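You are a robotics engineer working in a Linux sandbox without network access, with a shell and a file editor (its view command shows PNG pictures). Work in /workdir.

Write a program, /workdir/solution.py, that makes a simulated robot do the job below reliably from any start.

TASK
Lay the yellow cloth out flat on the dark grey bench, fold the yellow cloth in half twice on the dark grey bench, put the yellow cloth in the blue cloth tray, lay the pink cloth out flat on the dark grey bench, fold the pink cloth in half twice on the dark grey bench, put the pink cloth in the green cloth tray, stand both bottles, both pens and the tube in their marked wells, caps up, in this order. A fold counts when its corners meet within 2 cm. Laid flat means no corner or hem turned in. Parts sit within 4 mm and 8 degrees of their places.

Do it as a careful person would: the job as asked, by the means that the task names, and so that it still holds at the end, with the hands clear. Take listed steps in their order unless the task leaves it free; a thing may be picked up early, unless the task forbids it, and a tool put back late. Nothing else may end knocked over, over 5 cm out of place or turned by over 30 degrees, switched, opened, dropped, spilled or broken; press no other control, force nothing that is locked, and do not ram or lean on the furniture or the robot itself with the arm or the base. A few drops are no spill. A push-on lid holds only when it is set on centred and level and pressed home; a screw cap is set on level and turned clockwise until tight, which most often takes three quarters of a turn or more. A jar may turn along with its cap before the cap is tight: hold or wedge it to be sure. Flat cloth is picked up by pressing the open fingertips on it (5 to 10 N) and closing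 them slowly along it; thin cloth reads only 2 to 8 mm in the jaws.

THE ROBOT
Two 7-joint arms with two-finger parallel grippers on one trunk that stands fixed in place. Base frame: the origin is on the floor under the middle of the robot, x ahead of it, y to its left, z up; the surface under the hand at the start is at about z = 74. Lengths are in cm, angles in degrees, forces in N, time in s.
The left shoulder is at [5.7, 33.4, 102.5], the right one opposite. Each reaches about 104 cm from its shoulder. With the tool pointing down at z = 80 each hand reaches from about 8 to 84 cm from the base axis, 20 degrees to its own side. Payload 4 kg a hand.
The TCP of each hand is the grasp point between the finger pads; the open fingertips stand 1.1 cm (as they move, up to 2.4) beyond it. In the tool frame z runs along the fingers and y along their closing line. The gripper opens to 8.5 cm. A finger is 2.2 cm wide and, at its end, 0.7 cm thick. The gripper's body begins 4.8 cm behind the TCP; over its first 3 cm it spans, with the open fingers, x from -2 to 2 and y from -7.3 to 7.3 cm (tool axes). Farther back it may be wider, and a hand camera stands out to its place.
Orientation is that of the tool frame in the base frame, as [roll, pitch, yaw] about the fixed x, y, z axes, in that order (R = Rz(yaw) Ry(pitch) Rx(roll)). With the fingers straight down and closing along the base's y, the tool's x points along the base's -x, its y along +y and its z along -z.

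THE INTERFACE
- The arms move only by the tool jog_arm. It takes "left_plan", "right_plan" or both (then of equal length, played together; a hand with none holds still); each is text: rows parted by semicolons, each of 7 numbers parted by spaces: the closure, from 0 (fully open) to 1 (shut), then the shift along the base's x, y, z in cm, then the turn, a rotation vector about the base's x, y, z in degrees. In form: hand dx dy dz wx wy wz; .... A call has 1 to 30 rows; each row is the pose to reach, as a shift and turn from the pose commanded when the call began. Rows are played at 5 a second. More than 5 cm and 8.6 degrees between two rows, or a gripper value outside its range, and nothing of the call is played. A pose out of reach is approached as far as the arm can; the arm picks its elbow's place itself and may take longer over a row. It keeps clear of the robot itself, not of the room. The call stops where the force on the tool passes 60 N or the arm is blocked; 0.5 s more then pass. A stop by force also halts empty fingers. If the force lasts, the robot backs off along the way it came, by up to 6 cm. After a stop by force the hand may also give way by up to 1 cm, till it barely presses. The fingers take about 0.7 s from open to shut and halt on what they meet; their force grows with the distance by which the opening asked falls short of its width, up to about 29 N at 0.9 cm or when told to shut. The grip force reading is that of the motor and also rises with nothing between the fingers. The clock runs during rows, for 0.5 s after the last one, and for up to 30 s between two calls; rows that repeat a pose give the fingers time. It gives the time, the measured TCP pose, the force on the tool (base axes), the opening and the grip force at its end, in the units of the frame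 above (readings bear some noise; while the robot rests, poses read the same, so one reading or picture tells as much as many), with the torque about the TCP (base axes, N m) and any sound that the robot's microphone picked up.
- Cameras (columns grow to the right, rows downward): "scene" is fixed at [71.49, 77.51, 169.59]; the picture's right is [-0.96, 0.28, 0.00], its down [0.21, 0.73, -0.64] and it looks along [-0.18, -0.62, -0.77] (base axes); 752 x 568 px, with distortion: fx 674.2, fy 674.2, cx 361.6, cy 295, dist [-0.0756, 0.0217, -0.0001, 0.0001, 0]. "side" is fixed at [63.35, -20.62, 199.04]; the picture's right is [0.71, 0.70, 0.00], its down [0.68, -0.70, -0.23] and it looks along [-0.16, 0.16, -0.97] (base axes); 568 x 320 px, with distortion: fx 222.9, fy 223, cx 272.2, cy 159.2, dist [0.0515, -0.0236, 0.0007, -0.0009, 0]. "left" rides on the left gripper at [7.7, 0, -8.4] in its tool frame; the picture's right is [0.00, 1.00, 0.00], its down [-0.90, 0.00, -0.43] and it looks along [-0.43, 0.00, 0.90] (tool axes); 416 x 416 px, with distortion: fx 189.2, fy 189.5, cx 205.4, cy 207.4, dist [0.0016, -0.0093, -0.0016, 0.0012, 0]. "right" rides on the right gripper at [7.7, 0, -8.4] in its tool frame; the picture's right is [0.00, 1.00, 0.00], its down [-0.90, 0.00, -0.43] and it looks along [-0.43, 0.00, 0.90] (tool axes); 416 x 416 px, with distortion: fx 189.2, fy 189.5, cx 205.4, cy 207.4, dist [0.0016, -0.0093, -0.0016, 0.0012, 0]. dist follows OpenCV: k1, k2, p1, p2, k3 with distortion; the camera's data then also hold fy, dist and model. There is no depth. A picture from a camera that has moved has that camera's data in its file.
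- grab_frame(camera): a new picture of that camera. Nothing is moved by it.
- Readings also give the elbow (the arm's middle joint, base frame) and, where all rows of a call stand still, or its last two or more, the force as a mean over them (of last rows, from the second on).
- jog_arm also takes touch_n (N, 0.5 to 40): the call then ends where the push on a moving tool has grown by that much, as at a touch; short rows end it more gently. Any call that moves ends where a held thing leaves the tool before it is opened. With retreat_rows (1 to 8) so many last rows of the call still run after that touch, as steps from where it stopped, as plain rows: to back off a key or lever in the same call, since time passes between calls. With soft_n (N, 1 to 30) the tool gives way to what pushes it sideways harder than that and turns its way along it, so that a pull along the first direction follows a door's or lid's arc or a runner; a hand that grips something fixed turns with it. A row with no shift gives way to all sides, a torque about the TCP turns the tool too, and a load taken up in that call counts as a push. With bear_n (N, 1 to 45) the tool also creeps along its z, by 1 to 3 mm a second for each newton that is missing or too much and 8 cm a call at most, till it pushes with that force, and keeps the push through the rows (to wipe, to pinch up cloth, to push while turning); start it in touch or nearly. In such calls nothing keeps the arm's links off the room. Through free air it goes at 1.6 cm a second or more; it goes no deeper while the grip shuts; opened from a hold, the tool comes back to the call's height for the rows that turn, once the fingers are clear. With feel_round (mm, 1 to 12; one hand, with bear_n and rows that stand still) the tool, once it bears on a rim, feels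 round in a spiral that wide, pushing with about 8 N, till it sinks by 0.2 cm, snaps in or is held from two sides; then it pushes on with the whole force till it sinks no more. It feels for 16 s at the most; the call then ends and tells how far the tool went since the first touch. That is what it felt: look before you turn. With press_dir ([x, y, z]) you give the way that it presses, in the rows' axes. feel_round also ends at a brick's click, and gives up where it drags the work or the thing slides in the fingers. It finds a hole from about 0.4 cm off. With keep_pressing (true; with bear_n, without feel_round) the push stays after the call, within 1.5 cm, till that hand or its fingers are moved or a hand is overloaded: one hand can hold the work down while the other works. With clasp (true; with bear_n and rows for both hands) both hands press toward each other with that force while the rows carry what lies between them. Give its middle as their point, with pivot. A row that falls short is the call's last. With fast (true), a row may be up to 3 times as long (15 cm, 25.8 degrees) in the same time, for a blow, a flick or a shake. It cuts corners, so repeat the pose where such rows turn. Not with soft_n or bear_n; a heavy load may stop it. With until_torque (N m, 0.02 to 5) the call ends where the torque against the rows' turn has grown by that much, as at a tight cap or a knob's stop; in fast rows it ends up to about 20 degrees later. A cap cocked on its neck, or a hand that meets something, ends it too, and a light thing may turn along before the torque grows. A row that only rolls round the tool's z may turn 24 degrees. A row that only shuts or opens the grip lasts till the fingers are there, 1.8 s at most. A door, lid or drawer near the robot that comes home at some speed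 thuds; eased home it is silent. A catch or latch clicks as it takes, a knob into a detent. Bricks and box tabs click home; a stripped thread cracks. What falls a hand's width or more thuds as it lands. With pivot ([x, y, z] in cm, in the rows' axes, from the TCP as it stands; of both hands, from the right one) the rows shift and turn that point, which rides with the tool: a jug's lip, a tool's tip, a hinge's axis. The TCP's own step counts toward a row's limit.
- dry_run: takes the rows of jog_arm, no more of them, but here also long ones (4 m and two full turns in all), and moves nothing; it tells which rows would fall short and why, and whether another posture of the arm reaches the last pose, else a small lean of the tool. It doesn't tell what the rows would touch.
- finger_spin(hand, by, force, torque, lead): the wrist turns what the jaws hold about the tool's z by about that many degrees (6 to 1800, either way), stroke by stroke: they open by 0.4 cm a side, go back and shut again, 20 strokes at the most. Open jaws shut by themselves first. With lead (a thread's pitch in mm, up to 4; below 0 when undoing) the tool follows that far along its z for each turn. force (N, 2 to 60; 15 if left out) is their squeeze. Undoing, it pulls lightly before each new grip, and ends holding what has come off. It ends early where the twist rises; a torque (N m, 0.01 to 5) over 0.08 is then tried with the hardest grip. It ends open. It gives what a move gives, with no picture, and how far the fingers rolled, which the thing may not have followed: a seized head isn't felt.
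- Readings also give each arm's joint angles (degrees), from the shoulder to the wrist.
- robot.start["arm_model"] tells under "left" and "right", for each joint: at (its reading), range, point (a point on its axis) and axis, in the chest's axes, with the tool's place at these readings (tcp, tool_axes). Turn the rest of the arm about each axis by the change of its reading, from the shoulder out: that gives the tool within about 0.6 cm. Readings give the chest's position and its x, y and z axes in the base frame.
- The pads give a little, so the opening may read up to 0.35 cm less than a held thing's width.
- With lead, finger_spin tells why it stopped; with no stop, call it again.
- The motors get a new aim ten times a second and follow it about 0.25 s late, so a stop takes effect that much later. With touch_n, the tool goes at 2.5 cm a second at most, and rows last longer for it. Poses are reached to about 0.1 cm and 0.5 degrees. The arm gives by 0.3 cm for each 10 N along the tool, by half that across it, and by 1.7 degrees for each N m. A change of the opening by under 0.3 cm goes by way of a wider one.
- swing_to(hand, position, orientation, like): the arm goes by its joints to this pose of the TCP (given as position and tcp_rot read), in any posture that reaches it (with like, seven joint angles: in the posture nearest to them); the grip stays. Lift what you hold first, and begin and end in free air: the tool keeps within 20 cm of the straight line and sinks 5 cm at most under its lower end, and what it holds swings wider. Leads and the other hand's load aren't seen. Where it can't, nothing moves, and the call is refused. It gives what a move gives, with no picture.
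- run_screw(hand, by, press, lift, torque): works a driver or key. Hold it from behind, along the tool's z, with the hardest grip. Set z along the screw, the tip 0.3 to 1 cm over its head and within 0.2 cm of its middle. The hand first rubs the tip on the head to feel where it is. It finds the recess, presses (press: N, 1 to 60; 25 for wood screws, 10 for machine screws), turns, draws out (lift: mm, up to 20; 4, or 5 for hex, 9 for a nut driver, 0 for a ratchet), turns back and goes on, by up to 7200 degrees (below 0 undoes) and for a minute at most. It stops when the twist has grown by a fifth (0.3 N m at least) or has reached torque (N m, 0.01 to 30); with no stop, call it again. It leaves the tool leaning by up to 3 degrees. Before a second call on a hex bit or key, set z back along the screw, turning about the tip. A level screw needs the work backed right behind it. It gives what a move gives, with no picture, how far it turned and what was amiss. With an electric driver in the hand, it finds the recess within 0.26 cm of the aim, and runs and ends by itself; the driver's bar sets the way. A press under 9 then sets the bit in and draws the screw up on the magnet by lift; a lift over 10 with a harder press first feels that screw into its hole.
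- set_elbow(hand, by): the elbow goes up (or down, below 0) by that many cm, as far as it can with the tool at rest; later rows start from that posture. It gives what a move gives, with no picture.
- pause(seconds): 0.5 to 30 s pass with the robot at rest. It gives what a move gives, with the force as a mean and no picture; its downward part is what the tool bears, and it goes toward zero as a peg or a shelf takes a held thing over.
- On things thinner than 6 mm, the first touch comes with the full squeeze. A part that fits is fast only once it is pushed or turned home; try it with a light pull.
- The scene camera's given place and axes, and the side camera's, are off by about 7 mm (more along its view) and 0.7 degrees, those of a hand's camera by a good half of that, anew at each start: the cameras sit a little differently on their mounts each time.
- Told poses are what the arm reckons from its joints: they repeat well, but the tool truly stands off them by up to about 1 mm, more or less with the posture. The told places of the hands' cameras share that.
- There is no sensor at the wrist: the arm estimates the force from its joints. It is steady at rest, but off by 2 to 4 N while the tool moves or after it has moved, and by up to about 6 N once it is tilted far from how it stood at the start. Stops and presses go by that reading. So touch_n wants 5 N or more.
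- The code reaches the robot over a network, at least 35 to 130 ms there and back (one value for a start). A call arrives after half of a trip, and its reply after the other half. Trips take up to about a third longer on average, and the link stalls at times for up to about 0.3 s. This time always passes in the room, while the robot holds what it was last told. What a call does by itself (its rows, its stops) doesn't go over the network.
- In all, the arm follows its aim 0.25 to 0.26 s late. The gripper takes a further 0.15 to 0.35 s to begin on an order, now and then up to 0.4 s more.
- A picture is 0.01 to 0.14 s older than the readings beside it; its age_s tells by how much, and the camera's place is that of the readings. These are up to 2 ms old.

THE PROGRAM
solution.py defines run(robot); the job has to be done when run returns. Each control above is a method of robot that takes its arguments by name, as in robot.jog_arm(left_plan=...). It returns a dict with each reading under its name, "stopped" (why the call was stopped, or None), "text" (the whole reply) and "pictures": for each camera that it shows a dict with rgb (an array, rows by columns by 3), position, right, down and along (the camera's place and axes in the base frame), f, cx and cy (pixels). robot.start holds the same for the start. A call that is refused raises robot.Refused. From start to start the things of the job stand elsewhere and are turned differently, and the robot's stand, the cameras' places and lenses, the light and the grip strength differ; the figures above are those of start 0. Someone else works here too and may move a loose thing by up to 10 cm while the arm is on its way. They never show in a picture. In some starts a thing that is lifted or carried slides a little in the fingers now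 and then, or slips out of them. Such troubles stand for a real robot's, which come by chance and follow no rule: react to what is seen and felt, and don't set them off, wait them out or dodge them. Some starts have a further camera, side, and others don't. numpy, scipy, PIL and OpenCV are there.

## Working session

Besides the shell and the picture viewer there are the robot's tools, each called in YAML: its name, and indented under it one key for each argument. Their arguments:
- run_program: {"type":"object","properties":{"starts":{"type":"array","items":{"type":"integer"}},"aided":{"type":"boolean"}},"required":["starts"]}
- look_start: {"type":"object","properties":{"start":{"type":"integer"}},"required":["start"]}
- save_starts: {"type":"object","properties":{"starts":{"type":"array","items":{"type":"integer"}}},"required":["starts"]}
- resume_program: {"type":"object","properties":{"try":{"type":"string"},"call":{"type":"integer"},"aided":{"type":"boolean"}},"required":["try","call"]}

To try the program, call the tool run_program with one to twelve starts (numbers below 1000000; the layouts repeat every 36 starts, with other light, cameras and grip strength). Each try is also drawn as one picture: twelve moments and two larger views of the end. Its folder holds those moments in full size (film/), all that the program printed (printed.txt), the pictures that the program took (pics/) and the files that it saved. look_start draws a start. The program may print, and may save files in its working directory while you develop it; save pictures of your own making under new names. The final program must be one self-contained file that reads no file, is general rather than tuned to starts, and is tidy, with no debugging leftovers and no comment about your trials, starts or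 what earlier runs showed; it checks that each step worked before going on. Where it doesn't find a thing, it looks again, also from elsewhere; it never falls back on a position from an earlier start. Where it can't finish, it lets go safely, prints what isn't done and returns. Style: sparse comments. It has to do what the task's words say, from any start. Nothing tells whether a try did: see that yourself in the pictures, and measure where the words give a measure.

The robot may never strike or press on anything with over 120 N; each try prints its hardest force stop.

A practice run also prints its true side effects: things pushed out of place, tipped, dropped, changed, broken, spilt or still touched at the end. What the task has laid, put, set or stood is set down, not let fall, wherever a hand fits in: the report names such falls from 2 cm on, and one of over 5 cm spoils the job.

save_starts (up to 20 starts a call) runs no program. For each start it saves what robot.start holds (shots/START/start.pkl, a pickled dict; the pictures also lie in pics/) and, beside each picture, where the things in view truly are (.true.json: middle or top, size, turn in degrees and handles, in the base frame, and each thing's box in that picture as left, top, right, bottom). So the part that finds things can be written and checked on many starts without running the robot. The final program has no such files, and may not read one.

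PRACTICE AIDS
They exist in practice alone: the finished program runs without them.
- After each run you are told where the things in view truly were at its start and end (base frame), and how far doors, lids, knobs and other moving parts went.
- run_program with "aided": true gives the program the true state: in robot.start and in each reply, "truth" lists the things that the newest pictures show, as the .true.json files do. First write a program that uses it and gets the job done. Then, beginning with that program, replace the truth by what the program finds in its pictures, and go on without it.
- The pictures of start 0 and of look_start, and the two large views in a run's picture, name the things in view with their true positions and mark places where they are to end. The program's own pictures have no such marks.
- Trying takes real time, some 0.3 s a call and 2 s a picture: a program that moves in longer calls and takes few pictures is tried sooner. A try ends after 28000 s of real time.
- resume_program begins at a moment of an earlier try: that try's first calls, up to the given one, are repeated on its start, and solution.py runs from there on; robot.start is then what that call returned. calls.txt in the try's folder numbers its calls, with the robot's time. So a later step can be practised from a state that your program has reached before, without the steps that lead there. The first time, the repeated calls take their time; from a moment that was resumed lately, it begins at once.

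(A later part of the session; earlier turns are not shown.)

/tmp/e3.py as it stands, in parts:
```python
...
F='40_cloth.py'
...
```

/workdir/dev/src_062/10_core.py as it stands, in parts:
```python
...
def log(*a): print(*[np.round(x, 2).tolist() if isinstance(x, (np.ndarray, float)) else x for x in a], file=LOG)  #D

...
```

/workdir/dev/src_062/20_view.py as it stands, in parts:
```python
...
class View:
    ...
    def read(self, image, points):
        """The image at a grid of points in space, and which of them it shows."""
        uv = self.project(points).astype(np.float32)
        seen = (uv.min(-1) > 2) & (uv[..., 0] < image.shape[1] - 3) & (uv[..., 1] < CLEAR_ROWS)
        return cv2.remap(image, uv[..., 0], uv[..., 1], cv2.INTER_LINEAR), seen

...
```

```bash
cd /workdir && cat > dev/f13.py <<'E'
import sys,re,glob,ast,pickle,numpy as np
rows=[]
def load(p):
    f=open(p,'rb'); o=[]
    while True:
        try: o.append(pickle.load(f))
        except EOFError: return o
for run in sys.argv[1:]:
 for d in sorted(glob.glob(f'runs/{run}_start*')):
    L=open(d+'/log.txt').read().split('\n'); fresh=False; seen=load(d+'/seen.pkl')
    for i,l in enumerate(L):
        if l.startswith('FOLD True'): fresh=True
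        if l.startswith('FOLD False') and fresh and '[(' in l:
            fresh=False
            n=int([x for x in L[:i] if x.startswith('#')][-1].split()[0][1:])
            _,_,rim,c0=[s for s in seen if s[0]<=n][-1]
            plan=ast.literal_eval(l[l.index('[('):]); P=np.array([p[0] for p in plan])
            sg=np.sign(c0[:,0].mean()-P[:,0].mean()); hem=int(np.argmax(sg*P[:,0]))
            mid=[];ys=None;w=None
            for x in L[i+1:]:
                if x.startswith('MIDDLE'): t=x.split(); mid.append((float(t[2]),float(t[3])))
                if x.startswith('#') and 'jog' in x and mid:
                    m=re.findall(r' [lr] (\S+) (\S+) (\S+) y\S+ l\S+ F(\S+) w(\S+)/(\d+)',x)
                    if len(m)==2 and ys is None: ys=np.array([float(a[1]) for a in m])
                    if len(m)==2 and min(float(a[4]) for a in m)<0.7: w=float(m[hem][4]); break
                if x.startswith('SEEN'): break
            if w is None or len(mid)<2: continue
            o=np.argsort(-c0[:,1]); cands=[(a,b) for a in o[:2] for b in o[2:] if (a-b)%2]
            if len(cands)!=2: continue
            top=max(cands,key=lambda p:c0[p[0],2]+c0[p[1],2]); bot=min(cands,key=lambda p:c0[p[0],2]+c0[p[1],2])
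            if np.abs(c0[list(top),:2]-c0[list(bot),:2]).max()>1.6: continue
            T=1 if top[0]%2 else -1
            # outline geometry
            m=rim.mean(0); r=rim-m
            def line(sel,ax):
                return np.polyfit(r[sel,ax],r[sel,1-ax],1)
            cr=line((np.abs(r[:,1])<11)&(sg*r[:,0]<0),1); hm=line((np.abs(r[:,1])<11)&(sg*r[:,0]>0),1)
            e1=line((np.abs(r[:,0])<5.5)&(r[:,1]>0),0); e2=line((np.abs(r[:,0])<5.5)&(r[:,1]<0),0)
            s1=(e1[0]+cr[0])*13.7*sg; s2=(e2[0]+cr[0])*13.7*sg
            taper=(hm[0]-cr[0])*27.5*sg
            ln=[b-a for a,b in mid]
            rows.append((T,d[5:].replace('_start','/').ljust(8),n,'LR'[hem],w>=.28,'bot %5.2f top %5.2f'%(c0[list(bot),1].mean()-ys[hem],c0[list(top),1].mean()-ys[hem]),'skew+ %5.2f skew- %5.2f sum %5.2f taper %5.2f'%(s1,s2,s1+s2,taper),'len hem-cr %5.2f'%(ln[hem]-ln[1-hem])))
for r in sorted(rows): print(*r)
E
python3 dev/f13.py 054 062
```

```text
-1 054/10   135 L False bot -0.20 top -0.05 skew+  0.37 skew-  0.04 sum  0.41 taper -0.09 len hem-cr -0.60
-1 054/10   252 L False bot -0.45 top  0.00 skew+  0.65 skew-  0.06 sum  0.71 taper -0.16 len hem-cr -0.20
-1 054/15   305 R False bot -0.25 top -0.05 skew+  0.20 skew-  0.07 sum  0.27 taper -0.05 len hem-cr -0.25
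-1 054/15   467 R False bot -0.25 top  0.15 skew+  0.55 skew-  0.37 sum  0.91 taper -0.03 len hem-cr  0.25
-1 054/27   116 R True bot -0.25 top -0.35 skew+ -0.32 skew- -0.05 sum -0.38 taper -0.23 len hem-cr -0.80
-1 054/27   420 R False bot -0.25 top -0.15 skew+  0.08 skew-  0.01 sum  0.09 taper -0.24 len hem-cr -0.20
-1 054/27   591 R False bot -0.25 top  0.05 skew+  0.32 skew- -0.01 sum  0.32 taper  0.01 len hem-cr  0.35
-1 054/31   161 R False bot -0.30 top  0.10 skew+ -0.26 skew- -0.28 sum -0.53 taper  0.14 len hem-cr  0.20
-1 054/38   486 R True bot  0.15 top  0.30 skew+ -0.03 skew- -0.12 sum -0.15 taper -0.11 len hem-cr  0.15
-1 054/45   293 R True bot  0.10 top -0.20 skew+ -0.03 skew- -0.18 sum -0.20 taper  0.39 len hem-cr -0.20
-1 054/45   535 R False bot -0.45 top  0.10 skew+  0.16 skew- -0.37 sum -0.21 taper  0.36 len hem-cr  0.00
-1 054/6    139 R False bot -0.35 top  0.45 skew+  0.51 skew- -0.26 sum  0.24 taper -0.02 len hem-cr  0.10
-1 054/8    190 R True bot -0.35 top  0.00 skew+  0.24 skew- -0.12 sum  0.12 taper -0.04 len hem-cr  0.00
-1 062/132  297 R False bot -0.45 top  0.05 skew+  0.51 skew-  0.49 sum  1.00 taper -0.01 len hem-cr -0.45
-1 062/132  406 R False bot -0.25 top  0.05 skew+  0.09 skew-  0.02 sum  0.11 taper -0.08 len hem-cr -0.15
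-1 062/133  350 L True bot  0.30 top  0.15 skew+  0.08 skew-  0.37 sum  0.45 taper  0.03 len hem-cr -0.05
-1 062/134  253 R True bot -0.35 top  0.35 skew+  0.56 skew- -0.36 sum  0.20 taper  0.01 len hem-cr  0.65
-1 062/135  223 R True bot  0.20 top  0.30 skew+ -0.21 skew- -0.13 sum -0.34 taper -0.34 len hem-cr -0.40
-1 062/136  124 R True bot -0.15 top  0.00 skew+ -0.16 skew- -0.59 sum -0.75 taper  0.17 len hem-cr  0.20
-1 062/136  369 R False bot -0.40 top -0.15 skew+  0.06 skew- -0.36 sum -0.31 taper -0.12 len hem-cr  0.15
-1 062/138  169 L True bot -0.10 top  0.30 skew+  0.04 skew- -0.22 sum -0.18 taper -0.40 len hem-cr  0.15
-1 062/138  282 R False bot -0.25 top  0.20 skew+  0.32 skew- -0.49 sum -0.17 taper  0.22 len hem-cr  0.35
-1 062/138  388 R False bot -0.05 top -0.00 skew+ -0.15 skew- -0.03 sum -0.18 taper  0.02 len hem-cr -0.65
-1 062/139  472 R False bot -0.15 top  0.50 skew+ -0.36 skew- -0.18 sum -0.54 taper  0.26 len hem-cr -0.70
-1 062/140  139 R True bot -0.20 top  0.55 skew+  1.20 skew-  0.33 sum  1.53 taper -1.01 len hem-cr -0.60
-1 062/140  495 R True bot -0.15 top  0.50 skew+  0.59 skew- -0.31 sum  0.28 taper  0.59 len hem-cr -0.20
-1 062/142  175 R False bot -0.10 top -0.40 skew+  0.27 skew- -0.01 sum  0.26 taper -0.18 len hem-cr  0.65
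1 054/10   381 L True bot -0.10 top -0.15 skew+  0.02 skew- -0.26 sum -0.24 taper -0.06 len hem-cr -0.45
1 054/12   166 L False bot  0.55 top  0.00 skew+ -0.24 skew- -0.65 sum -0.89 taper -0.32 len hem-cr -0.15
1 054/15   124 R False bot  0.25 top -0.25 skew+  0.32 skew-  0.02 sum  0.34 taper  0.06 len hem-cr -0.05
1 054/19   121 L False bot  0.05 top -0.25 skew+ -0.04 skew- -0.11 sum -0.15 taper -0.04 len hem-cr  0.15
1 054/19   269 L True bot  0.35 top -0.45 skew+  0.37 skew- -0.27 sum  0.10 taper -0.14 len hem-cr  0.60
1 054/19   402 L True bot  0.45 top -0.30 skew+ -0.00 skew- -0.03 sum -0.03 taper -0.29 len hem-cr  0.50
1 054/22   102 L True bot  0.20 top  0.00 skew+  0.02 skew- -0.51 sum -0.49 taper  0.08 len hem-cr  0.40
1 054/31   324 R True bot -0.05 top  0.05 skew+  0.00 skew- -0.01 sum -0.01 taper  0.10 len hem-cr  0.30
1 054/38   124 R False bot  0.40 top -0.20 skew+  0.28 skew- -0.41 sum -0.13 taper -0.17 len hem-cr  0.50
1 054/38   319 R True bot  0.20 top  0.15 skew+ -0.28 skew- -0.28 sum -0.56 taper -0.08 len hem-cr  0.60
1 054/38   635 R False bot  0.55 top -0.15 skew+  0.44 skew- -0.62 sum -0.18 taper -0.24 len hem-cr  1.05
1 054/53   235 L True bot  0.15 top -0.45 skew+ -0.20 skew- -0.52 sum -0.72 taper  0.06 len hem-cr  0.20
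1 054/53   357 L False bot  0.15 top -0.15 skew+ -0.12 skew- -0.28 sum -0.41 taper  0.07 len hem-cr  0.30
1 054/6    299 R False bot  0.40 top  0.30 skew+  0.20 skew- -0.03 sum  0.17 taper  0.20 len hem-cr -0.35
1 054/6    434 R False bot  0.20 top -0.15 skew+  0.04 skew-  0.29 sum  0.32 taper  0.10 len hem-cr -0.50
1 054/6    552 R False bot  0.25 top -0.05 skew+  0.24 skew- -0.14 sum  0.09 taper  0.01 len hem-cr -0.30
1 054/8    323 R True bot -0.10 top -0.25 skew+ -0.17 skew-  0.03 sum -0.14 taper -0.06 len hem-cr -0.65
1 062/134  138 L True bot  0.30 top -0.20 skew+  0.05 skew- -0.17 sum -0.12 taper -0.39 len hem-cr -0.10
1 062/135  100 L True bot  0.65 top -0.40 skew+  0.76 skew- -0.36 sum  0.40 taper -0.24 len hem-cr  0.45
1 062/139  123 R True bot  0.05 top -0.40 skew+  0.23 skew-  0.25 sum  0.48 taper  0.11 len hem-cr -0.40
1 062/139  300 R False bot  0.55 top -0.25 skew+  0.01 skew- -0.58 sum -0.57 taper -0.20 len hem-cr  0.05
1 062/140  324 R False bot  0.60 top  0.00 skew+  0.43 skew- -0.33 sum  0.10 taper -0.13 len hem-cr -0.10
1 062/141  225 R False bot  0.20 top  0.05 skew+  0.34 skew-  0.08 sum  0.42 taper  0.33 len hem-cr  0.25
1 062/142  83 R False bot  0.05 top -0.55 skew+  0.33 skew- -0.40 sum -0.07 taper -0.21 len hem-cr  0.70
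1 062/142  366 R False bot  0.45 top -0.40 skew+ -0.01 skew- -0.60 sum -0.61 taper  0.02 len hem-cr  0.75
1 062/143  241 L False bot  0.40 top -0.20 skew+  0.42 skew- -0.27 sum  0.16 taper -0.12 len hem-cr -0.35
1 062/143  341 L True bot  0.35 top -0.15 skew+  0.04 skew- -0.54 sum -0.50 taper -0.17 len hem-cr -0.25
1 062/143  459 R True bot  0.20 top  0.00 skew+  0.15 skew-  0.00 sum  0.15 taper -0.25 len hem-cr  0.75
```

```bash
cd /workdir && grep -n -i "force" runs/062_start135/log.txt | cut -c1-330; n=$(grep -n -i "force" runs/062_start135/log.txt | grep -v "grip" | head -1 | cut -d: -f1); echo; awk '/^DONE the alcohol/{f=1} f{print substr($0,1,220)}' runs/062_start135/log.txt | head -24; echo ======; awk '/^DONE the flux/{f=1} f{print substr($0,1,220)}' runs/062_start134/log.txt | head -48; cat runs/062_start13[0-9]/printed.txt runs/062_start14*/printed.txt | sort | uniq -c
```

```text
28:#17 jog_ 3s t=33.9 l 40.0 11.3 81.0 y150 l-0,-0 F-1,-0,2 w3.09/42  {'touch_n': 7} stopped in row 9 (left hand): the force on the tool changed by as much as was asked; the commanded pose now lies on the row's line, as far along as the tool got
81:#54 jog_ 6s t=137.7 l 28.8 -2.6 106.1 y18 l-15,-5 F0,-4,-0 w0.45/44 r 28.6 -20.7 106.0 y-198 l23,-7 F1,4,-1 w0.15/44  {'touch_n': 5} stopped in row 6 (right hand): the force on the tool changed by as much as was asked; the commanded pose now lies on the row's line, as far along as the tool got
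96:#66 jog_ 4s t=162.0 l 70.5 0.5 103.1 y84 l18,-10 F-0,-2,-1 w0.24/44 r 70.5 -23.8 103.0 y-253 l6,1 F-0,3,1 w0.24/43  {'touch_n': 5} stopped in row 5 (left hand): the force on the tool changed by as much as was asked; the commanded pose now lies on the row's line, as far along as the tool got
158:#108 jog_ 45s t=249.4 l 44.8 -10.3 77.2 y179 l16,-0 F0,-1,-1 w0.39/13 r 56.4 -10.4 77.2 y-181 l-16,0 F2,2,-0 w0.45/14   stopped in row 5 (right hand): the force on the tool passed its limit at 60 N (the readings are from after the stop); the commanded pose is now the measured one
222:#157 jog_ 5s t=356.2 l 70.4 -2.5 105.1 y258 l19,-11 F2,-1,-1 w0.45/27 r 70.7 -20.9 106.0 y-132 l10,2 F1,3,-0 w0.21/43  {'touch_n': 5} stopped in row 4 (right hand): the force on the tool changed by as much as was asked; the commanded pose now lies on the row's line, as far along as the tool got
250:#180 jog_ 3s t=412.5 l 28.6 -1.7 105.4 y129 l0,-0 F-0,-3,-2 w0.21/44 r 28.6 -21.7 105.6 y-95 l1,8 F0,3,0 w0.24/44  {'touch_n': 5} stopped in row 3 (right hand): the force on the tool changed by as much as was asked; the commanded pose now lies on the row's line, as far along as the tool got
265:#192 jog_ 4s t=439.8 l 70.5 0.1 103.1 y91 l16,-9 F-2,-2,-0 w0.24/44 r 70.7 -23.7 103.1 y-89 l6,1 F2,2,-0 w0.24/44  {'touch_n': 5} stopped in row 3 (left hand): the force on the tool changed by as much as was asked; the commanded pose now lies on the row's line, as far along as the tool got
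372:#269 jog_ 4s t=595.0 l 59.9 29.8 81.3 y150 l-0,-0 F-2,-0,3 w3.51/43  {'touch_n': 7} stopped in row 19 (left hand): the force on the tool changed by as much as was asked; the commanded pose now lies on the row's line, as far along as the tool got
395:#285 jog_ 4s t=618.6 l 58.5 24.4 81.3 y120 l0,-0 F-1,0,2 w3.09/43  {'touch_n': 7} stopped in row 19 (left hand): the force on the tool changed by as much as was asked; the commanded pose now lies on the row's line, as far along as the tool got
418:#301 jog_ 5s t=645.9 l 53.6 30.4 81.0 y105 l21,-78 F1,-2,0 w1.56/44  {'touch_n': 7} stopped in row 19 (left hand): the force on the tool changed by as much as was asked; the commanded pose now lies on the row's line, as far along as the tool got
441:#317 jog_ 5s t=675.2 l 51.1 21.8 81.6 y210 l61,35 F2,2,1 w1.56/40  {'touch_n': 7} stopped in row 19 (left hand): the force on the tool changed by as much as was asked; the commanded pose now lies on the row's line, as far along as the tool got
467:#335 jog_ 5s t=703.9 l 57.1 19.0 81.2 y120 l-0,-0 F-0,1,2 w2.55/43  {'touch_n': 7} stopped in row 19 (left hand): the force on the tool changed by as much as was asked; the commanded pose now lies on the row's line, as far along as the tool got

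DONE the alcohol bottle
#274 jog_ 1s t=600.7 r 38.0 -36.0 104.0 y-150 l-0,-0 F1,1,0 w8.52/0   
#275 jog_ 1s t=602.4 l 49.4 29.0 94.0 y150 l0,-0 F-1,1,1 w8.52/0   
#276 grab 1s t=602.4 left  
wells 4 block [56.06, 25.21, 255.44] mount [-0.45, 0.21, -0.58, -0.22, 0.42, -0.37] misses [-0.01, -0.01, -0.0, 0.01, 0.0, 0.01, 0.01, -0.01]
TRUE block [[56.0, 25.2, 75.5], -105.0]
GRIP cleaner bottle [5.7, 120.0, 0.0, 120.0, 0.0] tried 0
#278 jog_ 2s t=605.7 l 40.0 11.4 87.8 y120 l-0,0 F-1,1,1 w5.49/0   
#279 grab 1s t=605.7 left  
LOOK cleaner bottle [39.85, 11.37, 78.75] [0.0, 0.0, 1.0] 0.89 [0.81, 0.9, 0.96] TRUE [[40.1, 11.3, 78.7], -80.0, 0]
#280 jog_ 1s t=607.8 l 39.9 11.3 80.6 y120 l-0,0 F0,-1,2 w5.49/0   
#281 jog_ 1s t=609.8 l 39.9 11.4 80.8 y120 l0,-0 F1,1,0 w3.09/43   
#282 jog_ 1s t=611.5 l 39.8 11.3 92.3 y120 l-0,-0 F-1,1,-2 w3.09/43   
#283 jog_ 2s t=613.9 l 58.6 24.3 87.2 y120 l0,-0 F1,1,1 w3.09/43   
#284 grab 1s t=613.9 left  
HOVER cleaner bottle well [58.46, 24.33] expect z 85.25 TRUE [[58.6, 24.2, 85.1], -80.0, 0]
#285 jog_ 4s t=618.6 l 58.5 24.4 81.3 y120 l0,-0 F-1,0,2 w3.09/43  {'touch_n': 7} stopped in row 19 (left hand): the force on the tool changed by as much as was asked; the commanded pose now lies on the row's line, as fa
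INSERT cleaner bottle (0, 0) height 0.07
#286 jog_ 1s t=620.2 l 58.5 24.4 81.3 y120 l0,-0 F-1,-0,1 w4.32/0   
#287 jog_ 1s t=622.1 l 58.4 24.4 87.4 y120 l0,-0 F-2,-2,-1 w4.32/0   
#288 jog_ 2s t=624.3 l 59.6 23.6 98.0 y150 l-0,0 F-1,-0,-1 w8.52/0   
#289 grab 1s t=624.3 left  
STANDS cleaner bottle [0.25, 0.89, 0.9] 1.26 TRUE [[58.5, 24.2, 79.2], 0]
DONE the cleaner bottle
======
DONE the flux pen
#338 jog_ 1s t=791.1 r 38.0 -36.0 104.0 y-150 l0,0 F-2,1,-1 w8.51/0   
#339 jog_ 1s t=792.8 l 61.4 36.5 94.0 y150 l0,0 F-0,0,1 w8.51/0   
#340 grab 1s t=792.8 left  
wells 2 block [68.1, 32.62, 109.73] mount [-0.01, 0.45, 0.33, -0.28, -0.14, -0.48] misses [-0.01, 0.0, 0.01, -0.0]
TRUE block [[68.2, 32.7, 75.5], 110.0]
GRIP oil pen [8.5, 74.91, 0.0, 105.0, -90.0] tried 0
#342 jog_ 2s t=796.4 l 33.8 23.5 83.7 y75 l-0,0 F-1,0,1 w4.00/0   
#343 grab 1s t=796.4 left  
LOOK oil pen [34.3, 25.8, 74.8] [-0.27, -0.96, 0.0] 0.7 [0.85, 0.74, 0.51] TRUE [[34.3, 25.7, 74.8], -15.0, 90]
#344 jog_ 2s t=798.5 l 33.7 23.7 76.7 y75 l-0,0 F-1,0,1 w4.00/0   
#345 jog_ 2s t=800.6 l 33.7 23.6 76.7 y74 l0,-0 F0,1,0 w1.57/25   
#346 jog_ 3s t=802.8 l 33.6 23.6 95.5 y74 l-0,-0 F-1,0,-1 w1.57/26   
#347 jog_ 5s t=806.9 l 69.0 38.3 89.0 y105 l23,-87 F-0,0,-1 w1.57/26   
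#348 grab 1s t=806.9 left  
HOVER oil pen well [69.5, 36.41] expect z 86.75 TRUE [[69.5, 36.5, 86.8], -65.0, 0]
#349 jog_ 4s t=810.1 l 69.4 38.4 87.7 y103 l23,-86 F-0,-0,-1 w1.57/26  {'touch_n': 7} stopped in row 14 (left hand): the arm was blocked (forearm on something outside); the commanded pose is now the measured one
INSERT oil pen (0, 0) height 4.72
#350 jog_ 1s t=810.9 l 69.3 38.4 87.9 y103 l23,-87 F0,2,-1 w1.57/25   
#351 jog_ 6s t=815.7 l 33.6 23.6 80.3 y74 l0,0 F-1,-0,1 w1.57/25   
#352 jog_ 3s t=818.5 l 33.7 23.7 76.7 y74 l0,0 F-0,1,2 w1.57/25  {'touch_n': 7} stopped in row 10 (left hand): the force on the tool changed by as much as was asked; the commanded pose now lies on the row's line, as far 
#353 jog_ 1s t=820.1 l 33.7 23.7 76.7 y74 l0,0 F0,0,1 w2.85/0   
#354 jog_ 1s t=821.6 l 33.7 23.6 90.4 y74 l0,-0 F0,0,-1 w2.85/0   
#355 jog_ 3s t=824.2 l 65.5 40.0 94.0 y110 l-0,-0 F-1,0,1 w8.51/0   
#356 grab 1s t=824.2 left  
wells 2 block [68.09, 32.62, 109.65] mount [-0.01, 0.45, 0.33, -0.28, -0.14, -0.48] misses [0.0, -0.0, -0.0, 0.0]
TRUE block [[68.2, 32.7, 75.5], 110.0]
GRIP oil pen [8.5, 74.33, 0.0, 135.0, -90.0] tried 0
#358 jog_ 3s t=827.4 l 33.7 23.6 83.7 y74 l-0,0 F-2,-0,2 w4.03/0   
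#359 grab 1s t=827.4 left  
LOOK oil pen [34.26, 25.79, 74.8] [-0.28, -0.96, 0.0] 0.68 [0.83, 0.72, 0.49] TRUE [[34.3, 25.7, 74.8], -16.0, 90]
#360 jog_ 1s t=829.5 l 33.7 23.6 76.7 y74 l-0,-0 F-0,0,1 w4.03/0   
#361 jog_ 2s t=831.5 l 33.7 23.7 76.7 y74 l0,0 F-1,-1,1 w1.57/27   
#362 jog_ 2s t=833.7 l 33.6 23.7 95.4 y74 l0,-0 F-1,0,-1 w1.57/27   
#363 jog_ 5s t=838.2 l 68.2 37.7 89.0 y135 l64,-64 F0,1,1 w1.57/27   
#364 grab 1s t=838.2 left  
HOVER oil pen well [69.49, 36.41] expect z 86.75 TRUE [[69.6, 36.4, 86.8], -37.0, 0]
#365 jog_ 5s t=842.9 l 68.1 37.7 82.9 y135 l63,-64 F0,0,4 w1.57/27  {'touch_n': 7} 
INSERT oil pen (0, 0) height -0.06
#366 jog_ 1s t=844.6 l 68.1 37.7 82.7 y135 l63,-64 F0,-0,1 w2.85/0   
#367 jog_ 1s t=846.3 l 68.1 37.7 95.6 y135 l63,-64 F-1,0,-1 w2.85/0   
#368 jog_ 3s t=850.2 l 70.6 35.7 98.0 y150 l0,0 F-0,1,1 w8.51/0   
#369 grab 1s t=850.2 left  
STANDS oil pen [-0.03, -0.32, 0.82] 1.01 TRUE [[69.4, 36.3, 80.7], 0]
DONE the oil pen
#370 jog_ 1s t=851.1 r 38.0 -36.0 104.0 y-150 l0,0 F-0,0,-0 w8.51/0   
#371 jog_ 1s t=852.8 l 61.4 36.5 94.0 y150 l0,0 F-0,-0,1 w8.51/0   
#372 grab 1s t=852.8 left  
      6 TIME UP ['the pink cloth']
      4 TIME UP ['the yellow cloth']
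```

```bash
cd /workdir && cat src/60_kit.py
```

```text
# ---------------------------------------------------------------- the kit

KIT_YAWS = range(-15, 286, 15)
PROBES = [(0, 0), (0.3, 0), (-0.3, 0), (0, 0.25), (0, -0.25), (0.6, 0), (-0.6, 0), (0.9, 0), (-0.9, 0)]
Grip = namedtuple("Grip", "height yaw tilt end_yaw end_tilt")


def grip_pose(item, grip):
    """The open hand round the thing; it leans only about its closing line, so that the pads lie along the thing."""
    width = 2 * item.kind.body.radius
    if item.standing:
        q = pose(np.zeros(3), grip.yaw, grip.tilt * heading(grip.yaw))
        q = q.but(p=item.foot + grip.height * UP - q.axes[:, 2])
    else:
        yaw = wrap(bearing(item.axis), grip.yaw, 180)
        q = touching((item.foot + grip.height * item.axis)[:2], yaw, grip.tilt * heading(yaw), width, BENCH + max(0.15, width / 2 - 1.2))
    return q.but(grip=closure(width + 2.4))


def end_pose(item, grip, foot):
    """The hand with the thing's foot at its new place."""
    start = grip_pose(item, grip)
    yaw = start.yaw + grip.end_yaw - grip.yaw if grip.end_tilt == grip.tilt and not item.standing else grip.end_yaw
    q = pose(np.zeros(3), yaw, grip.end_tilt * heading(yaw), closure(2 * item.kind.body.radius + 1.2))
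    return q.but(p=foot - q.axes @ start.axes.T @ (item.foot - start.p))


class Kit:
    """The bottles, the pens and the tube, all handled by the left hand."""

    hand = "left"

    def __init__(self, rig):
        self.rig = rig
        self.block, self.measured = None, False
        self.items, self.placed = {}, []
        self.taken, self.blocked = None, []

    @property
    def empty(self):
        return [kind for kind in KIT if kind not in self.placed]

    def in_well(self, kind):
        return Item(kind, at(self.block.place(kind.well), WELL_FLOOR), UP)

    def obstacles(self, but=None):
        things = [self.in_well(kind) if kind in self.placed else self.items.get(kind) for kind in KIT if kind is not but]
        return np.concatenate([thing.spheres() for thing in [self.block, *things] if thing] + [np.zeros((0, 4))])

    def raised(self, q, load=0.0):
        """The pose, high enough for the hand and a load that hangs so far below it to pass over the kit."""
        top = max([BENCH + 9.5] + [WELL_FLOOR + kind.cap.high for kind in self.placed])
        under = max(load, (q.p[2] - q.spheres()[:, 2] + q.spheres()[:, 3]).max())
        return q.but(p=at(q.p, max(q.p[2], top + 1.5 + under)))

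    def way_to(self, q, load=0.0):
        here = self.rig.pose(self.hand)
        ends = [self.raised(here, load), self.raised(q, load)]
        return [reaching(self.hand, end.but(p=at(end.p, max(e.p[2] for e in ends)))) for end in ends] + [q]

    def go(self, q, load=0.0):
        way = self.way_to(q, load)
        if self.rig.move({self.hand: way}) and not (load and self.rig.width(self.hand) < 0.5):
            self.rig.travel({self.hand: way[1]})
            self.rig.travel({self.hand: q})

    # ---- looking

    def view_of(self, xy, yaw, height):
        """A picture from about straight above a place."""
        self.go(reaching(self.hand, pose(at(xy + 7.7 * heading(yaw), BENCH + height), yaw)))
        return self.rig.look(self.hand)

    def view_across(self, xy, yaw, height):
        """A picture that shows the side of a thing that stands there."""
        return self.view_of(xy - 9 * heading(yaw), yaw, height)

    def search(self, find, last=None):
        """Looks from place after place, first round where it last was, till find gives something for the views."""
        places = [(46, 22, 170), (46, 40, 120), (66, 36, 200), (66, 16, 150), (34, 30, 200), (44, 2, 120)]
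        views = []
        for x, y, yaw in ([] if last is None else [(*last[:2] - 7 * heading(150), 150)]) + places:
            views.append(self.view_of(np.array([x, y]), yaw, 30))
            found = find(views)
            if found:
                return found
        return None

    def locate(self, kind, views=(), last=None):
        item = find_item(kind, views, self.block) or self.search(lambda views: find_item(kind, views, self.block), last)
        if not item:
            raise Trouble(f"the {kind.name} was not found")
        self.items[kind] = item

    def locate_all(self, views):
        self.block = find_block(views, self.empty) or self.search(lambda views: find_block(views, self.empty))
        if not self.block:
            raise Trouble("the kit block was not found")
        for kind in KIT:
            self.locate(kind, views)

    def measure(self):
        """Finds the block's exact place; the first time from two sides, which also trues the camera."""
        rig, hand = self.rig, self.hand
        for attempt in range(3):
            near = float(np.clip(rig.pose(hand).yaw, 110, 230)) if attempt == 0 else 100 + 50 * attempt
            views = [self.view_of(self.block.middle, yaw, 20 + 6 * attempt) for yaw in ([near] if self.measured else [75, 250])]
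            for rough in (self.block, None):
                rough = rough or find_block(views, self.empty)
                block, mount = fit_block(views, rough, self.empty, rig.mount[hand], not self.measured) if rough else (None, None)
                if block:
                    self.block, rig.mount[hand], self.measured = block, mount, True
                    log("TRUE block", rig.thing("kit block") and [rig.thing("kit block")[k] for k in ("centre", "yaw")])  #D
                    return views
        raise Trouble("the wells were not found")

    # ---- choosing a grip

    def crowding(self, q, obstacles):
        spheres = q.spheres()
        room = min(gap(spheres, obstacles), (spheres[12:, 2] - spheres[12:, 3]).min() - BENCH)
        return math.inf if room < -0.3 else 4 * max(0, 1.2 - room) ** 2

    def grips(self, item, foot, upright):
        """The ways to take the thing and to set it down, cheapest first."""
        obstacles = self.obstacles(but=item.kind)
        if item.standing:
            starts = [(yaw, tilt, tilt) for tilt in range(-40, 41, 10) for yaw in KIT_YAWS]
        else:
            yaws = [yaw for yaw in bearing(item.axis) + np.arange(-360, 541, 180) if KIT_YAWS[0] - 20 < yaw < KIT_YAWS[-1] + 15]
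            starts = [(yaw, -side * tilt, side * (90 * upright - tilt)) for yaw in yaws for tilt in (45, 38, 30, 20, 10, 0)
                      for side in [np.sign(heading(yaw) @ item.axis[:2])]]

        heights = (6.0, 8.5, 11.0) if item.kind.cap.high > 12 else (5.7, 6.8)

        def cost(q):
            if not (in_reach(self.hand, q) and in_reach(self.hand, self.raised(q, 7))):
                return math.inf
            return self.crowding(q, obstacles) + norm(q.lean) / 25 + (abs(q.yaw - 146) / 110) ** 2 + max(0, 34 - norm(q.wrist - SHOULDER[self.hand])) / 6

        found, ends = [], {}
        for height, (yaw, tilt, end_tilt) in itertools.product(heights, starts):
            first = cost(grip_pose(item, Grip(height, yaw, tilt, 0, 0))) + 0.25 * (height - heights[0])
            for end_yaw in (KIT_YAWS if upright else [yaw]) if first < math.inf else ():
                grip, end = Grip(height, yaw, tilt, end_yaw, end_tilt), (height, end_yaw, end_tilt)
                if end not in ends:
                    q = end_pose(item, grip, foot)
                    ends[end] = cost(q) + 10 * sum(norm(q.axes - other.axes) < 0.6 for other in self.blocked)
                found.append((first + ends[end] + abs(end_yaw - yaw) / 150, grip))
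        self.costs = sorted(found)[:1]  #D
        return [grip for total, grip in sorted(found) if total < math.inf]

    def plan(self, item, foot, upright):
        tried = []
        for grip in self.grips(item, foot, upright):
            if all(np.abs(np.subtract(grip, other))[1:].sum() > 25 for other in tried):
                start, end = grip_pose(item, grip), end_pose(item, grip, foot)
                if self.rig.can_follow(self.hand, self.way_to(start) + [self.raised(start, 9), reaching(self.hand, self.raised(end, 9)), end]):
                    log("GRIP", item.kind.name, np.array(grip, float), "tried", len(tried))  #D
                    return grip
                tried.append(grip)
                if len(tried) > 40:
                    break
        raise Trouble(f"the hand has no way to take the {item.kind.name}")

    # ---- moves

    def holds(self, kind):
        return -0.6 < self.rig.width(self.hand) - 2 * kind.body.radius < 0.3

    def release(self, kind):
        rig, hand = self.rig, self.hand
        self.taken = None
        rig.play({hand: [rig.pose(hand).but(grip=closure(2 * kind.body.radius + 1.2))] * 3})
        rig.move({hand: reaching(hand, self.raised(rig.pose(hand)))}, step=3)

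    def pick(self, kind, foot, upright):
        """Looks again from just above the thing, grips it and lifts it; gives the grip."""
        rig, hand, confirmed = self.rig, self.hand, False
        for _ in range(7):
            item = self.items[kind]
            grip = self.plan(item, foot, upright)
            self.go(grip_pose(item, grip).shifted([0, 0, 7]))
            view = rig.look(hand)
            seen, fit = item.refined([view])
            log("LOOK", kind.name, seen.middle, seen.axis, fit, seen.likeness([view]), "TRUE", rig.thing(kind.name) and [rig.thing(kind.name)[k] for k in ("centre", "yaw", "tilt")])  #D
            if fit < LIKELY and confirmed and seen.likeness([view]).mean() > 0.1:  # from straight above, little of a body shows
                seen = item
            elif fit < LIKELY:
                self.locate(kind, last=item.middle)
                confirmed = norm(self.items[kind].foot - item.foot) < 1.5
                continue
            self.items[kind] = seen
            if norm(seen.foot - item.foot) > 0.9:
                continue
            q = grip_pose(seen, grip)
            if not rig.move({hand: [q.shifted([0, 0, 4]), q]}, step=1.2):
                rig.play({hand: [q.but(grip=g) for g in np.linspace(q.grip, 1, 6)[1:]]})
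                if self.holds(kind):
                    self.taken = kind, q
                    rig.move({hand: self.raised(q, 7).but(grip=1.0)}, step=2.5)
                    if self.holds(kind):
                        return grip
            self.release(kind)
            self.locate(kind, last=item.middle)
        raise Trouble(f"the {kind.name} could not be picked up")

    def set_down(self, kind, q):
        """Lowers the thing till it touches the bench and lets go."""
        self.go(q.but(grip=1.0).shifted([0, 0, 3.5]), load=9)
        if self.holds(kind):
            self.rig.move({self.hand: q.but(grip=1.0).shifted([0, 0, -0.1])}, step=0.4, touch_n=7)
        self.release(kind)

    def insert(self, kind, q):
        """Lowers the thing into its well, probing beside the spot while it meets the rim; tells whether it is in."""
        rig, hand = self.rig, self.hand
        rim = BLOCK_TOP - WELL_FLOOR
        q = q.but(grip=1.0)
        self.go(q.shifted([0, 0, rim + 3.5]), load=9)
        rig.call("grab_frame", camera=hand); t = rig.thing(kind.name); log("HOVER", kind.name, "well", self.block.place(kind.well), "expect z", WELL_FLOOR + rim + 3.5 + kind.cap.high / 2, "TRUE", t and [t[k] for k in ("centre", "yaw", "tilt")])  #D
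        for ahead, aside in PROBES:
            if not self.holds(kind):
                return False
            spot = q.p[:2] + ahead * heading(q.yaw) + aside * heading(q.yaw + 90)
            rig.move({hand: [q.but(p=at(spot, z)) for z in (rig.pose(hand).p[2], q.p[2] - 0.3)]}, step=0.35, touch_n=7)
            here = rig.pose(hand)
            log("INSERT", kind.name, (ahead, aside), "height", here.p[2] - q.p[2])  #D
            if here.p[2] - q.p[2] < rim - 0.9:
                return self.holds(kind)
            rig.move({hand: here.but(p=at(here.p, max(here.p[2], q.p[2] + rim) + 0.5))})
            if here.p[2] - q.p[2] > rim + 1.6:
                self.blocked.append(q)
                break
        return False

    # ---- steps

    def move_aside(self, kind, foot):
        for _ in range(3):
            upright = self.items[kind].standing
            grip = self.pick(kind, foot, upright)
            item = self.items[kind]
            self.set_down(kind, end_pose(item, grip, foot))
            there = item._replace(foot=foot).middle
            self.locate(kind, [self.view_across(there[:2], 150, 24)], there)
            if norm((self.items[kind].middle - there)[:2]) < 3:
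                return
        raise Trouble(f"the {kind.name} could not be moved aside")

    def stand(self, kind):
        self.measure()
        self.blocked = []
        for _ in range(6):
            grip = self.pick(kind, self.in_well(kind).foot, True)
            item = self.items[kind]
            if not self.insert(kind, end_pose(item, grip, self.in_well(kind).foot)) and self.holds(kind):
                self.set_down(*self.taken)
                self.measure()
                continue
            self.placed.append(kind)
            self.release(kind)
            if self.stands(kind):
                return
            self.placed.pop()
            self.measure()
            if self.stands(kind):
                return self.placed.append(kind)
            self.locate(kind, last=self.block.middle)
        raise Trouble(f"the {kind.name} would not go into its well")

    def stands(self, kind):
        """Whether the well's dark mouth is filled and the thing's colour shows above it."""
        well, coloured = self.block.place(kind.well), int(kind.body.colour == "white")
        mouth = np.array([[at(well + part * kind.body.radius * heading(a), BLOCK_TOP) for a in range(0, 360, 30)] for part in (0.25, 0.6)])
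        for yaw in (150, 90, 230, 30):
            view = self.view_across(well, yaw, 24)
            light = np.median(view.read(view.hsv[..., 2], mouth)[0])
            fit = self.in_well(kind).likeness([view])
            log("STANDS", kind.name, fit, float(light), "TRUE", self.rig.thing(kind.name) and [self.rig.thing(kind.name)[k] for k in ("centre", "tilt")])  #D
            if light > 0.72 and fit[coloured] > -0.62:
                return True
        return False
```

```bash
cd /workdir && grep -H "outside" runs/05[3-9]_start*/log.txt runs/06*_start*/log.txt | cut -c1-200; echo; grep -h -B1 "^INSERT .* pen" runs/05[3-9]_start*/log.txt runs/06*_start*/log.txt | grep "^#" | awk '{print $6,$7,$8,$9,$10}' | sort -k4 | tr '\n' ';'; python3 - <<'E'
import json
T=json.load(open('/workdir/shots/26/all.json'))
for k,v in T.items():
    c=v.get('centre') or v.get('top')
    print(k,c,v.get('size'))
E
```

```text
runs/062_start134/log.txt:#349 jog_ 4s t=810.1 l 69.4 38.4 87.7 y103 l23,-86 F-0,-0,-1 w1.57/26  {'touch_n': 7} stopped in row 14 (left hand): the arm was blocked (forearm on something outside); the c

69.4 38.4 87.7 y103 l23,-86;72.3 26.2 81.8 y104 l21,-77;72.4 26.4 81.9 y104 l21,-77;45.9 33.5 84.9 y105 l12,-43;53.3 43.3 82.5 y105 l12,-43;57.1 27.1 87.7 y105 l12,-43;57.1 27.4 85.2 y105 l12,-43;69.4 34.5 82.6 y105 l12,-43;63.0 18.5 85.0 y105 l12,-44;73.3 19.7 84.7 y105 l12,-44;74.1 28.9 87.9 y105 l12,-44;61.8 17.8 82.0 y105 l13,-50;45.6 33.5 87.2 y105 l15,-58;45.8 33.5 87.2 y105 l15,-58;46.2 33.5 87.3 y105 l15,-58;45.7 34.1 84.8 y105 l16,-58;45.8 33.9 87.2 y105 l16,-58;46.0 33.2 87.3 y105 l16,-58;51.4 32.2 81.5 y105 l18,-68;70.6 27.7 81.6 y105 l18,-68;74.9 36.3 81.6 y105 l18,-68;51.4 32.1 81.5 y105 l19,-68;53.6 30.4 81.0 y105 l21,-78;50.9 27.3 85.1 y120 l22,-39;67.0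 16.6 82.2 y120 l22,-39;69.8 20.6 85.3 y120 l23,-39;69.7 20.8 84.9 y120 l26,-45;64.6 22.7 81.8 y120 l30,-52;62.2 40.5 81.5 y120 l35,-61;62.3 40.1 84.0 y120 l35,-61;65.5 25.3 81.4 y120 l35,-61;65.8 31.2 81.5 y120 l35,-61;50.7 37.1 87.5 y135 l32,-32;53.9 37.1 83.6 y135 l50,-49;53.6 37.3 81.3 y135 l50,-50;68.1 37.7 82.9 y135 l63,-64;72.8 28.1 87.8 y150 l39,-22;60.6 33.8 81.9 y150 l52,-30;65.3 18.4 81.8 y165 l58,-16;63.5 15.8 80.9 y165 l77,-21;67.0 28.0 82.3 y195 l58,15;67.0 28.0 82.0 y195 l58,16;55.7 16.6 81.5 y195 l68,18;55.2 29.2 82.1 y210 l39,23;66.4 16.8 81.5 y210 l60,35;51.1 21.8 81.6 y210 l61,35;71.4 33.0 82.6 y90 l0,-45;yellow cloth [65.6, 5.2, 75.7] None
pink cloth [65.8, -12.2, 75.8] None
kit block [68.2, 32.7, 75.5] [17.0, 11.0, 3.0]
alcohol bottle [33.9, 4.2, 78.7] [3.6, 3.6, 9.4]
cleaner bottle [49.5, 40.2, 78.7] [3.1, 3.1, 9.5]
swab tube [31.0, 15.4, 78.1] [2.6, 2.6, 8.2]
flux pen [43.0, 29.1, 74.8] [1.6, 1.6, 12.5]
oil pen [34.3, 25.7, 74.8] [1.6, 1.6, 12.5]
blue cloth tray [59.3, -34.5, 75.2] [19.5, 19.5, 2.5]
green cloth tray [36.8, -34.5, 75.2] [19.5, 19.5, 2.5]
black plug [50.4, 56.3, 74.6] [1.3, 1.2, 5.5]
tissue box [88.3, -27.0, 76.7] [8.8, 6.5, 5.5]
bench [58.8, -3.0, 74.0] [95.0, 71.0]
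```

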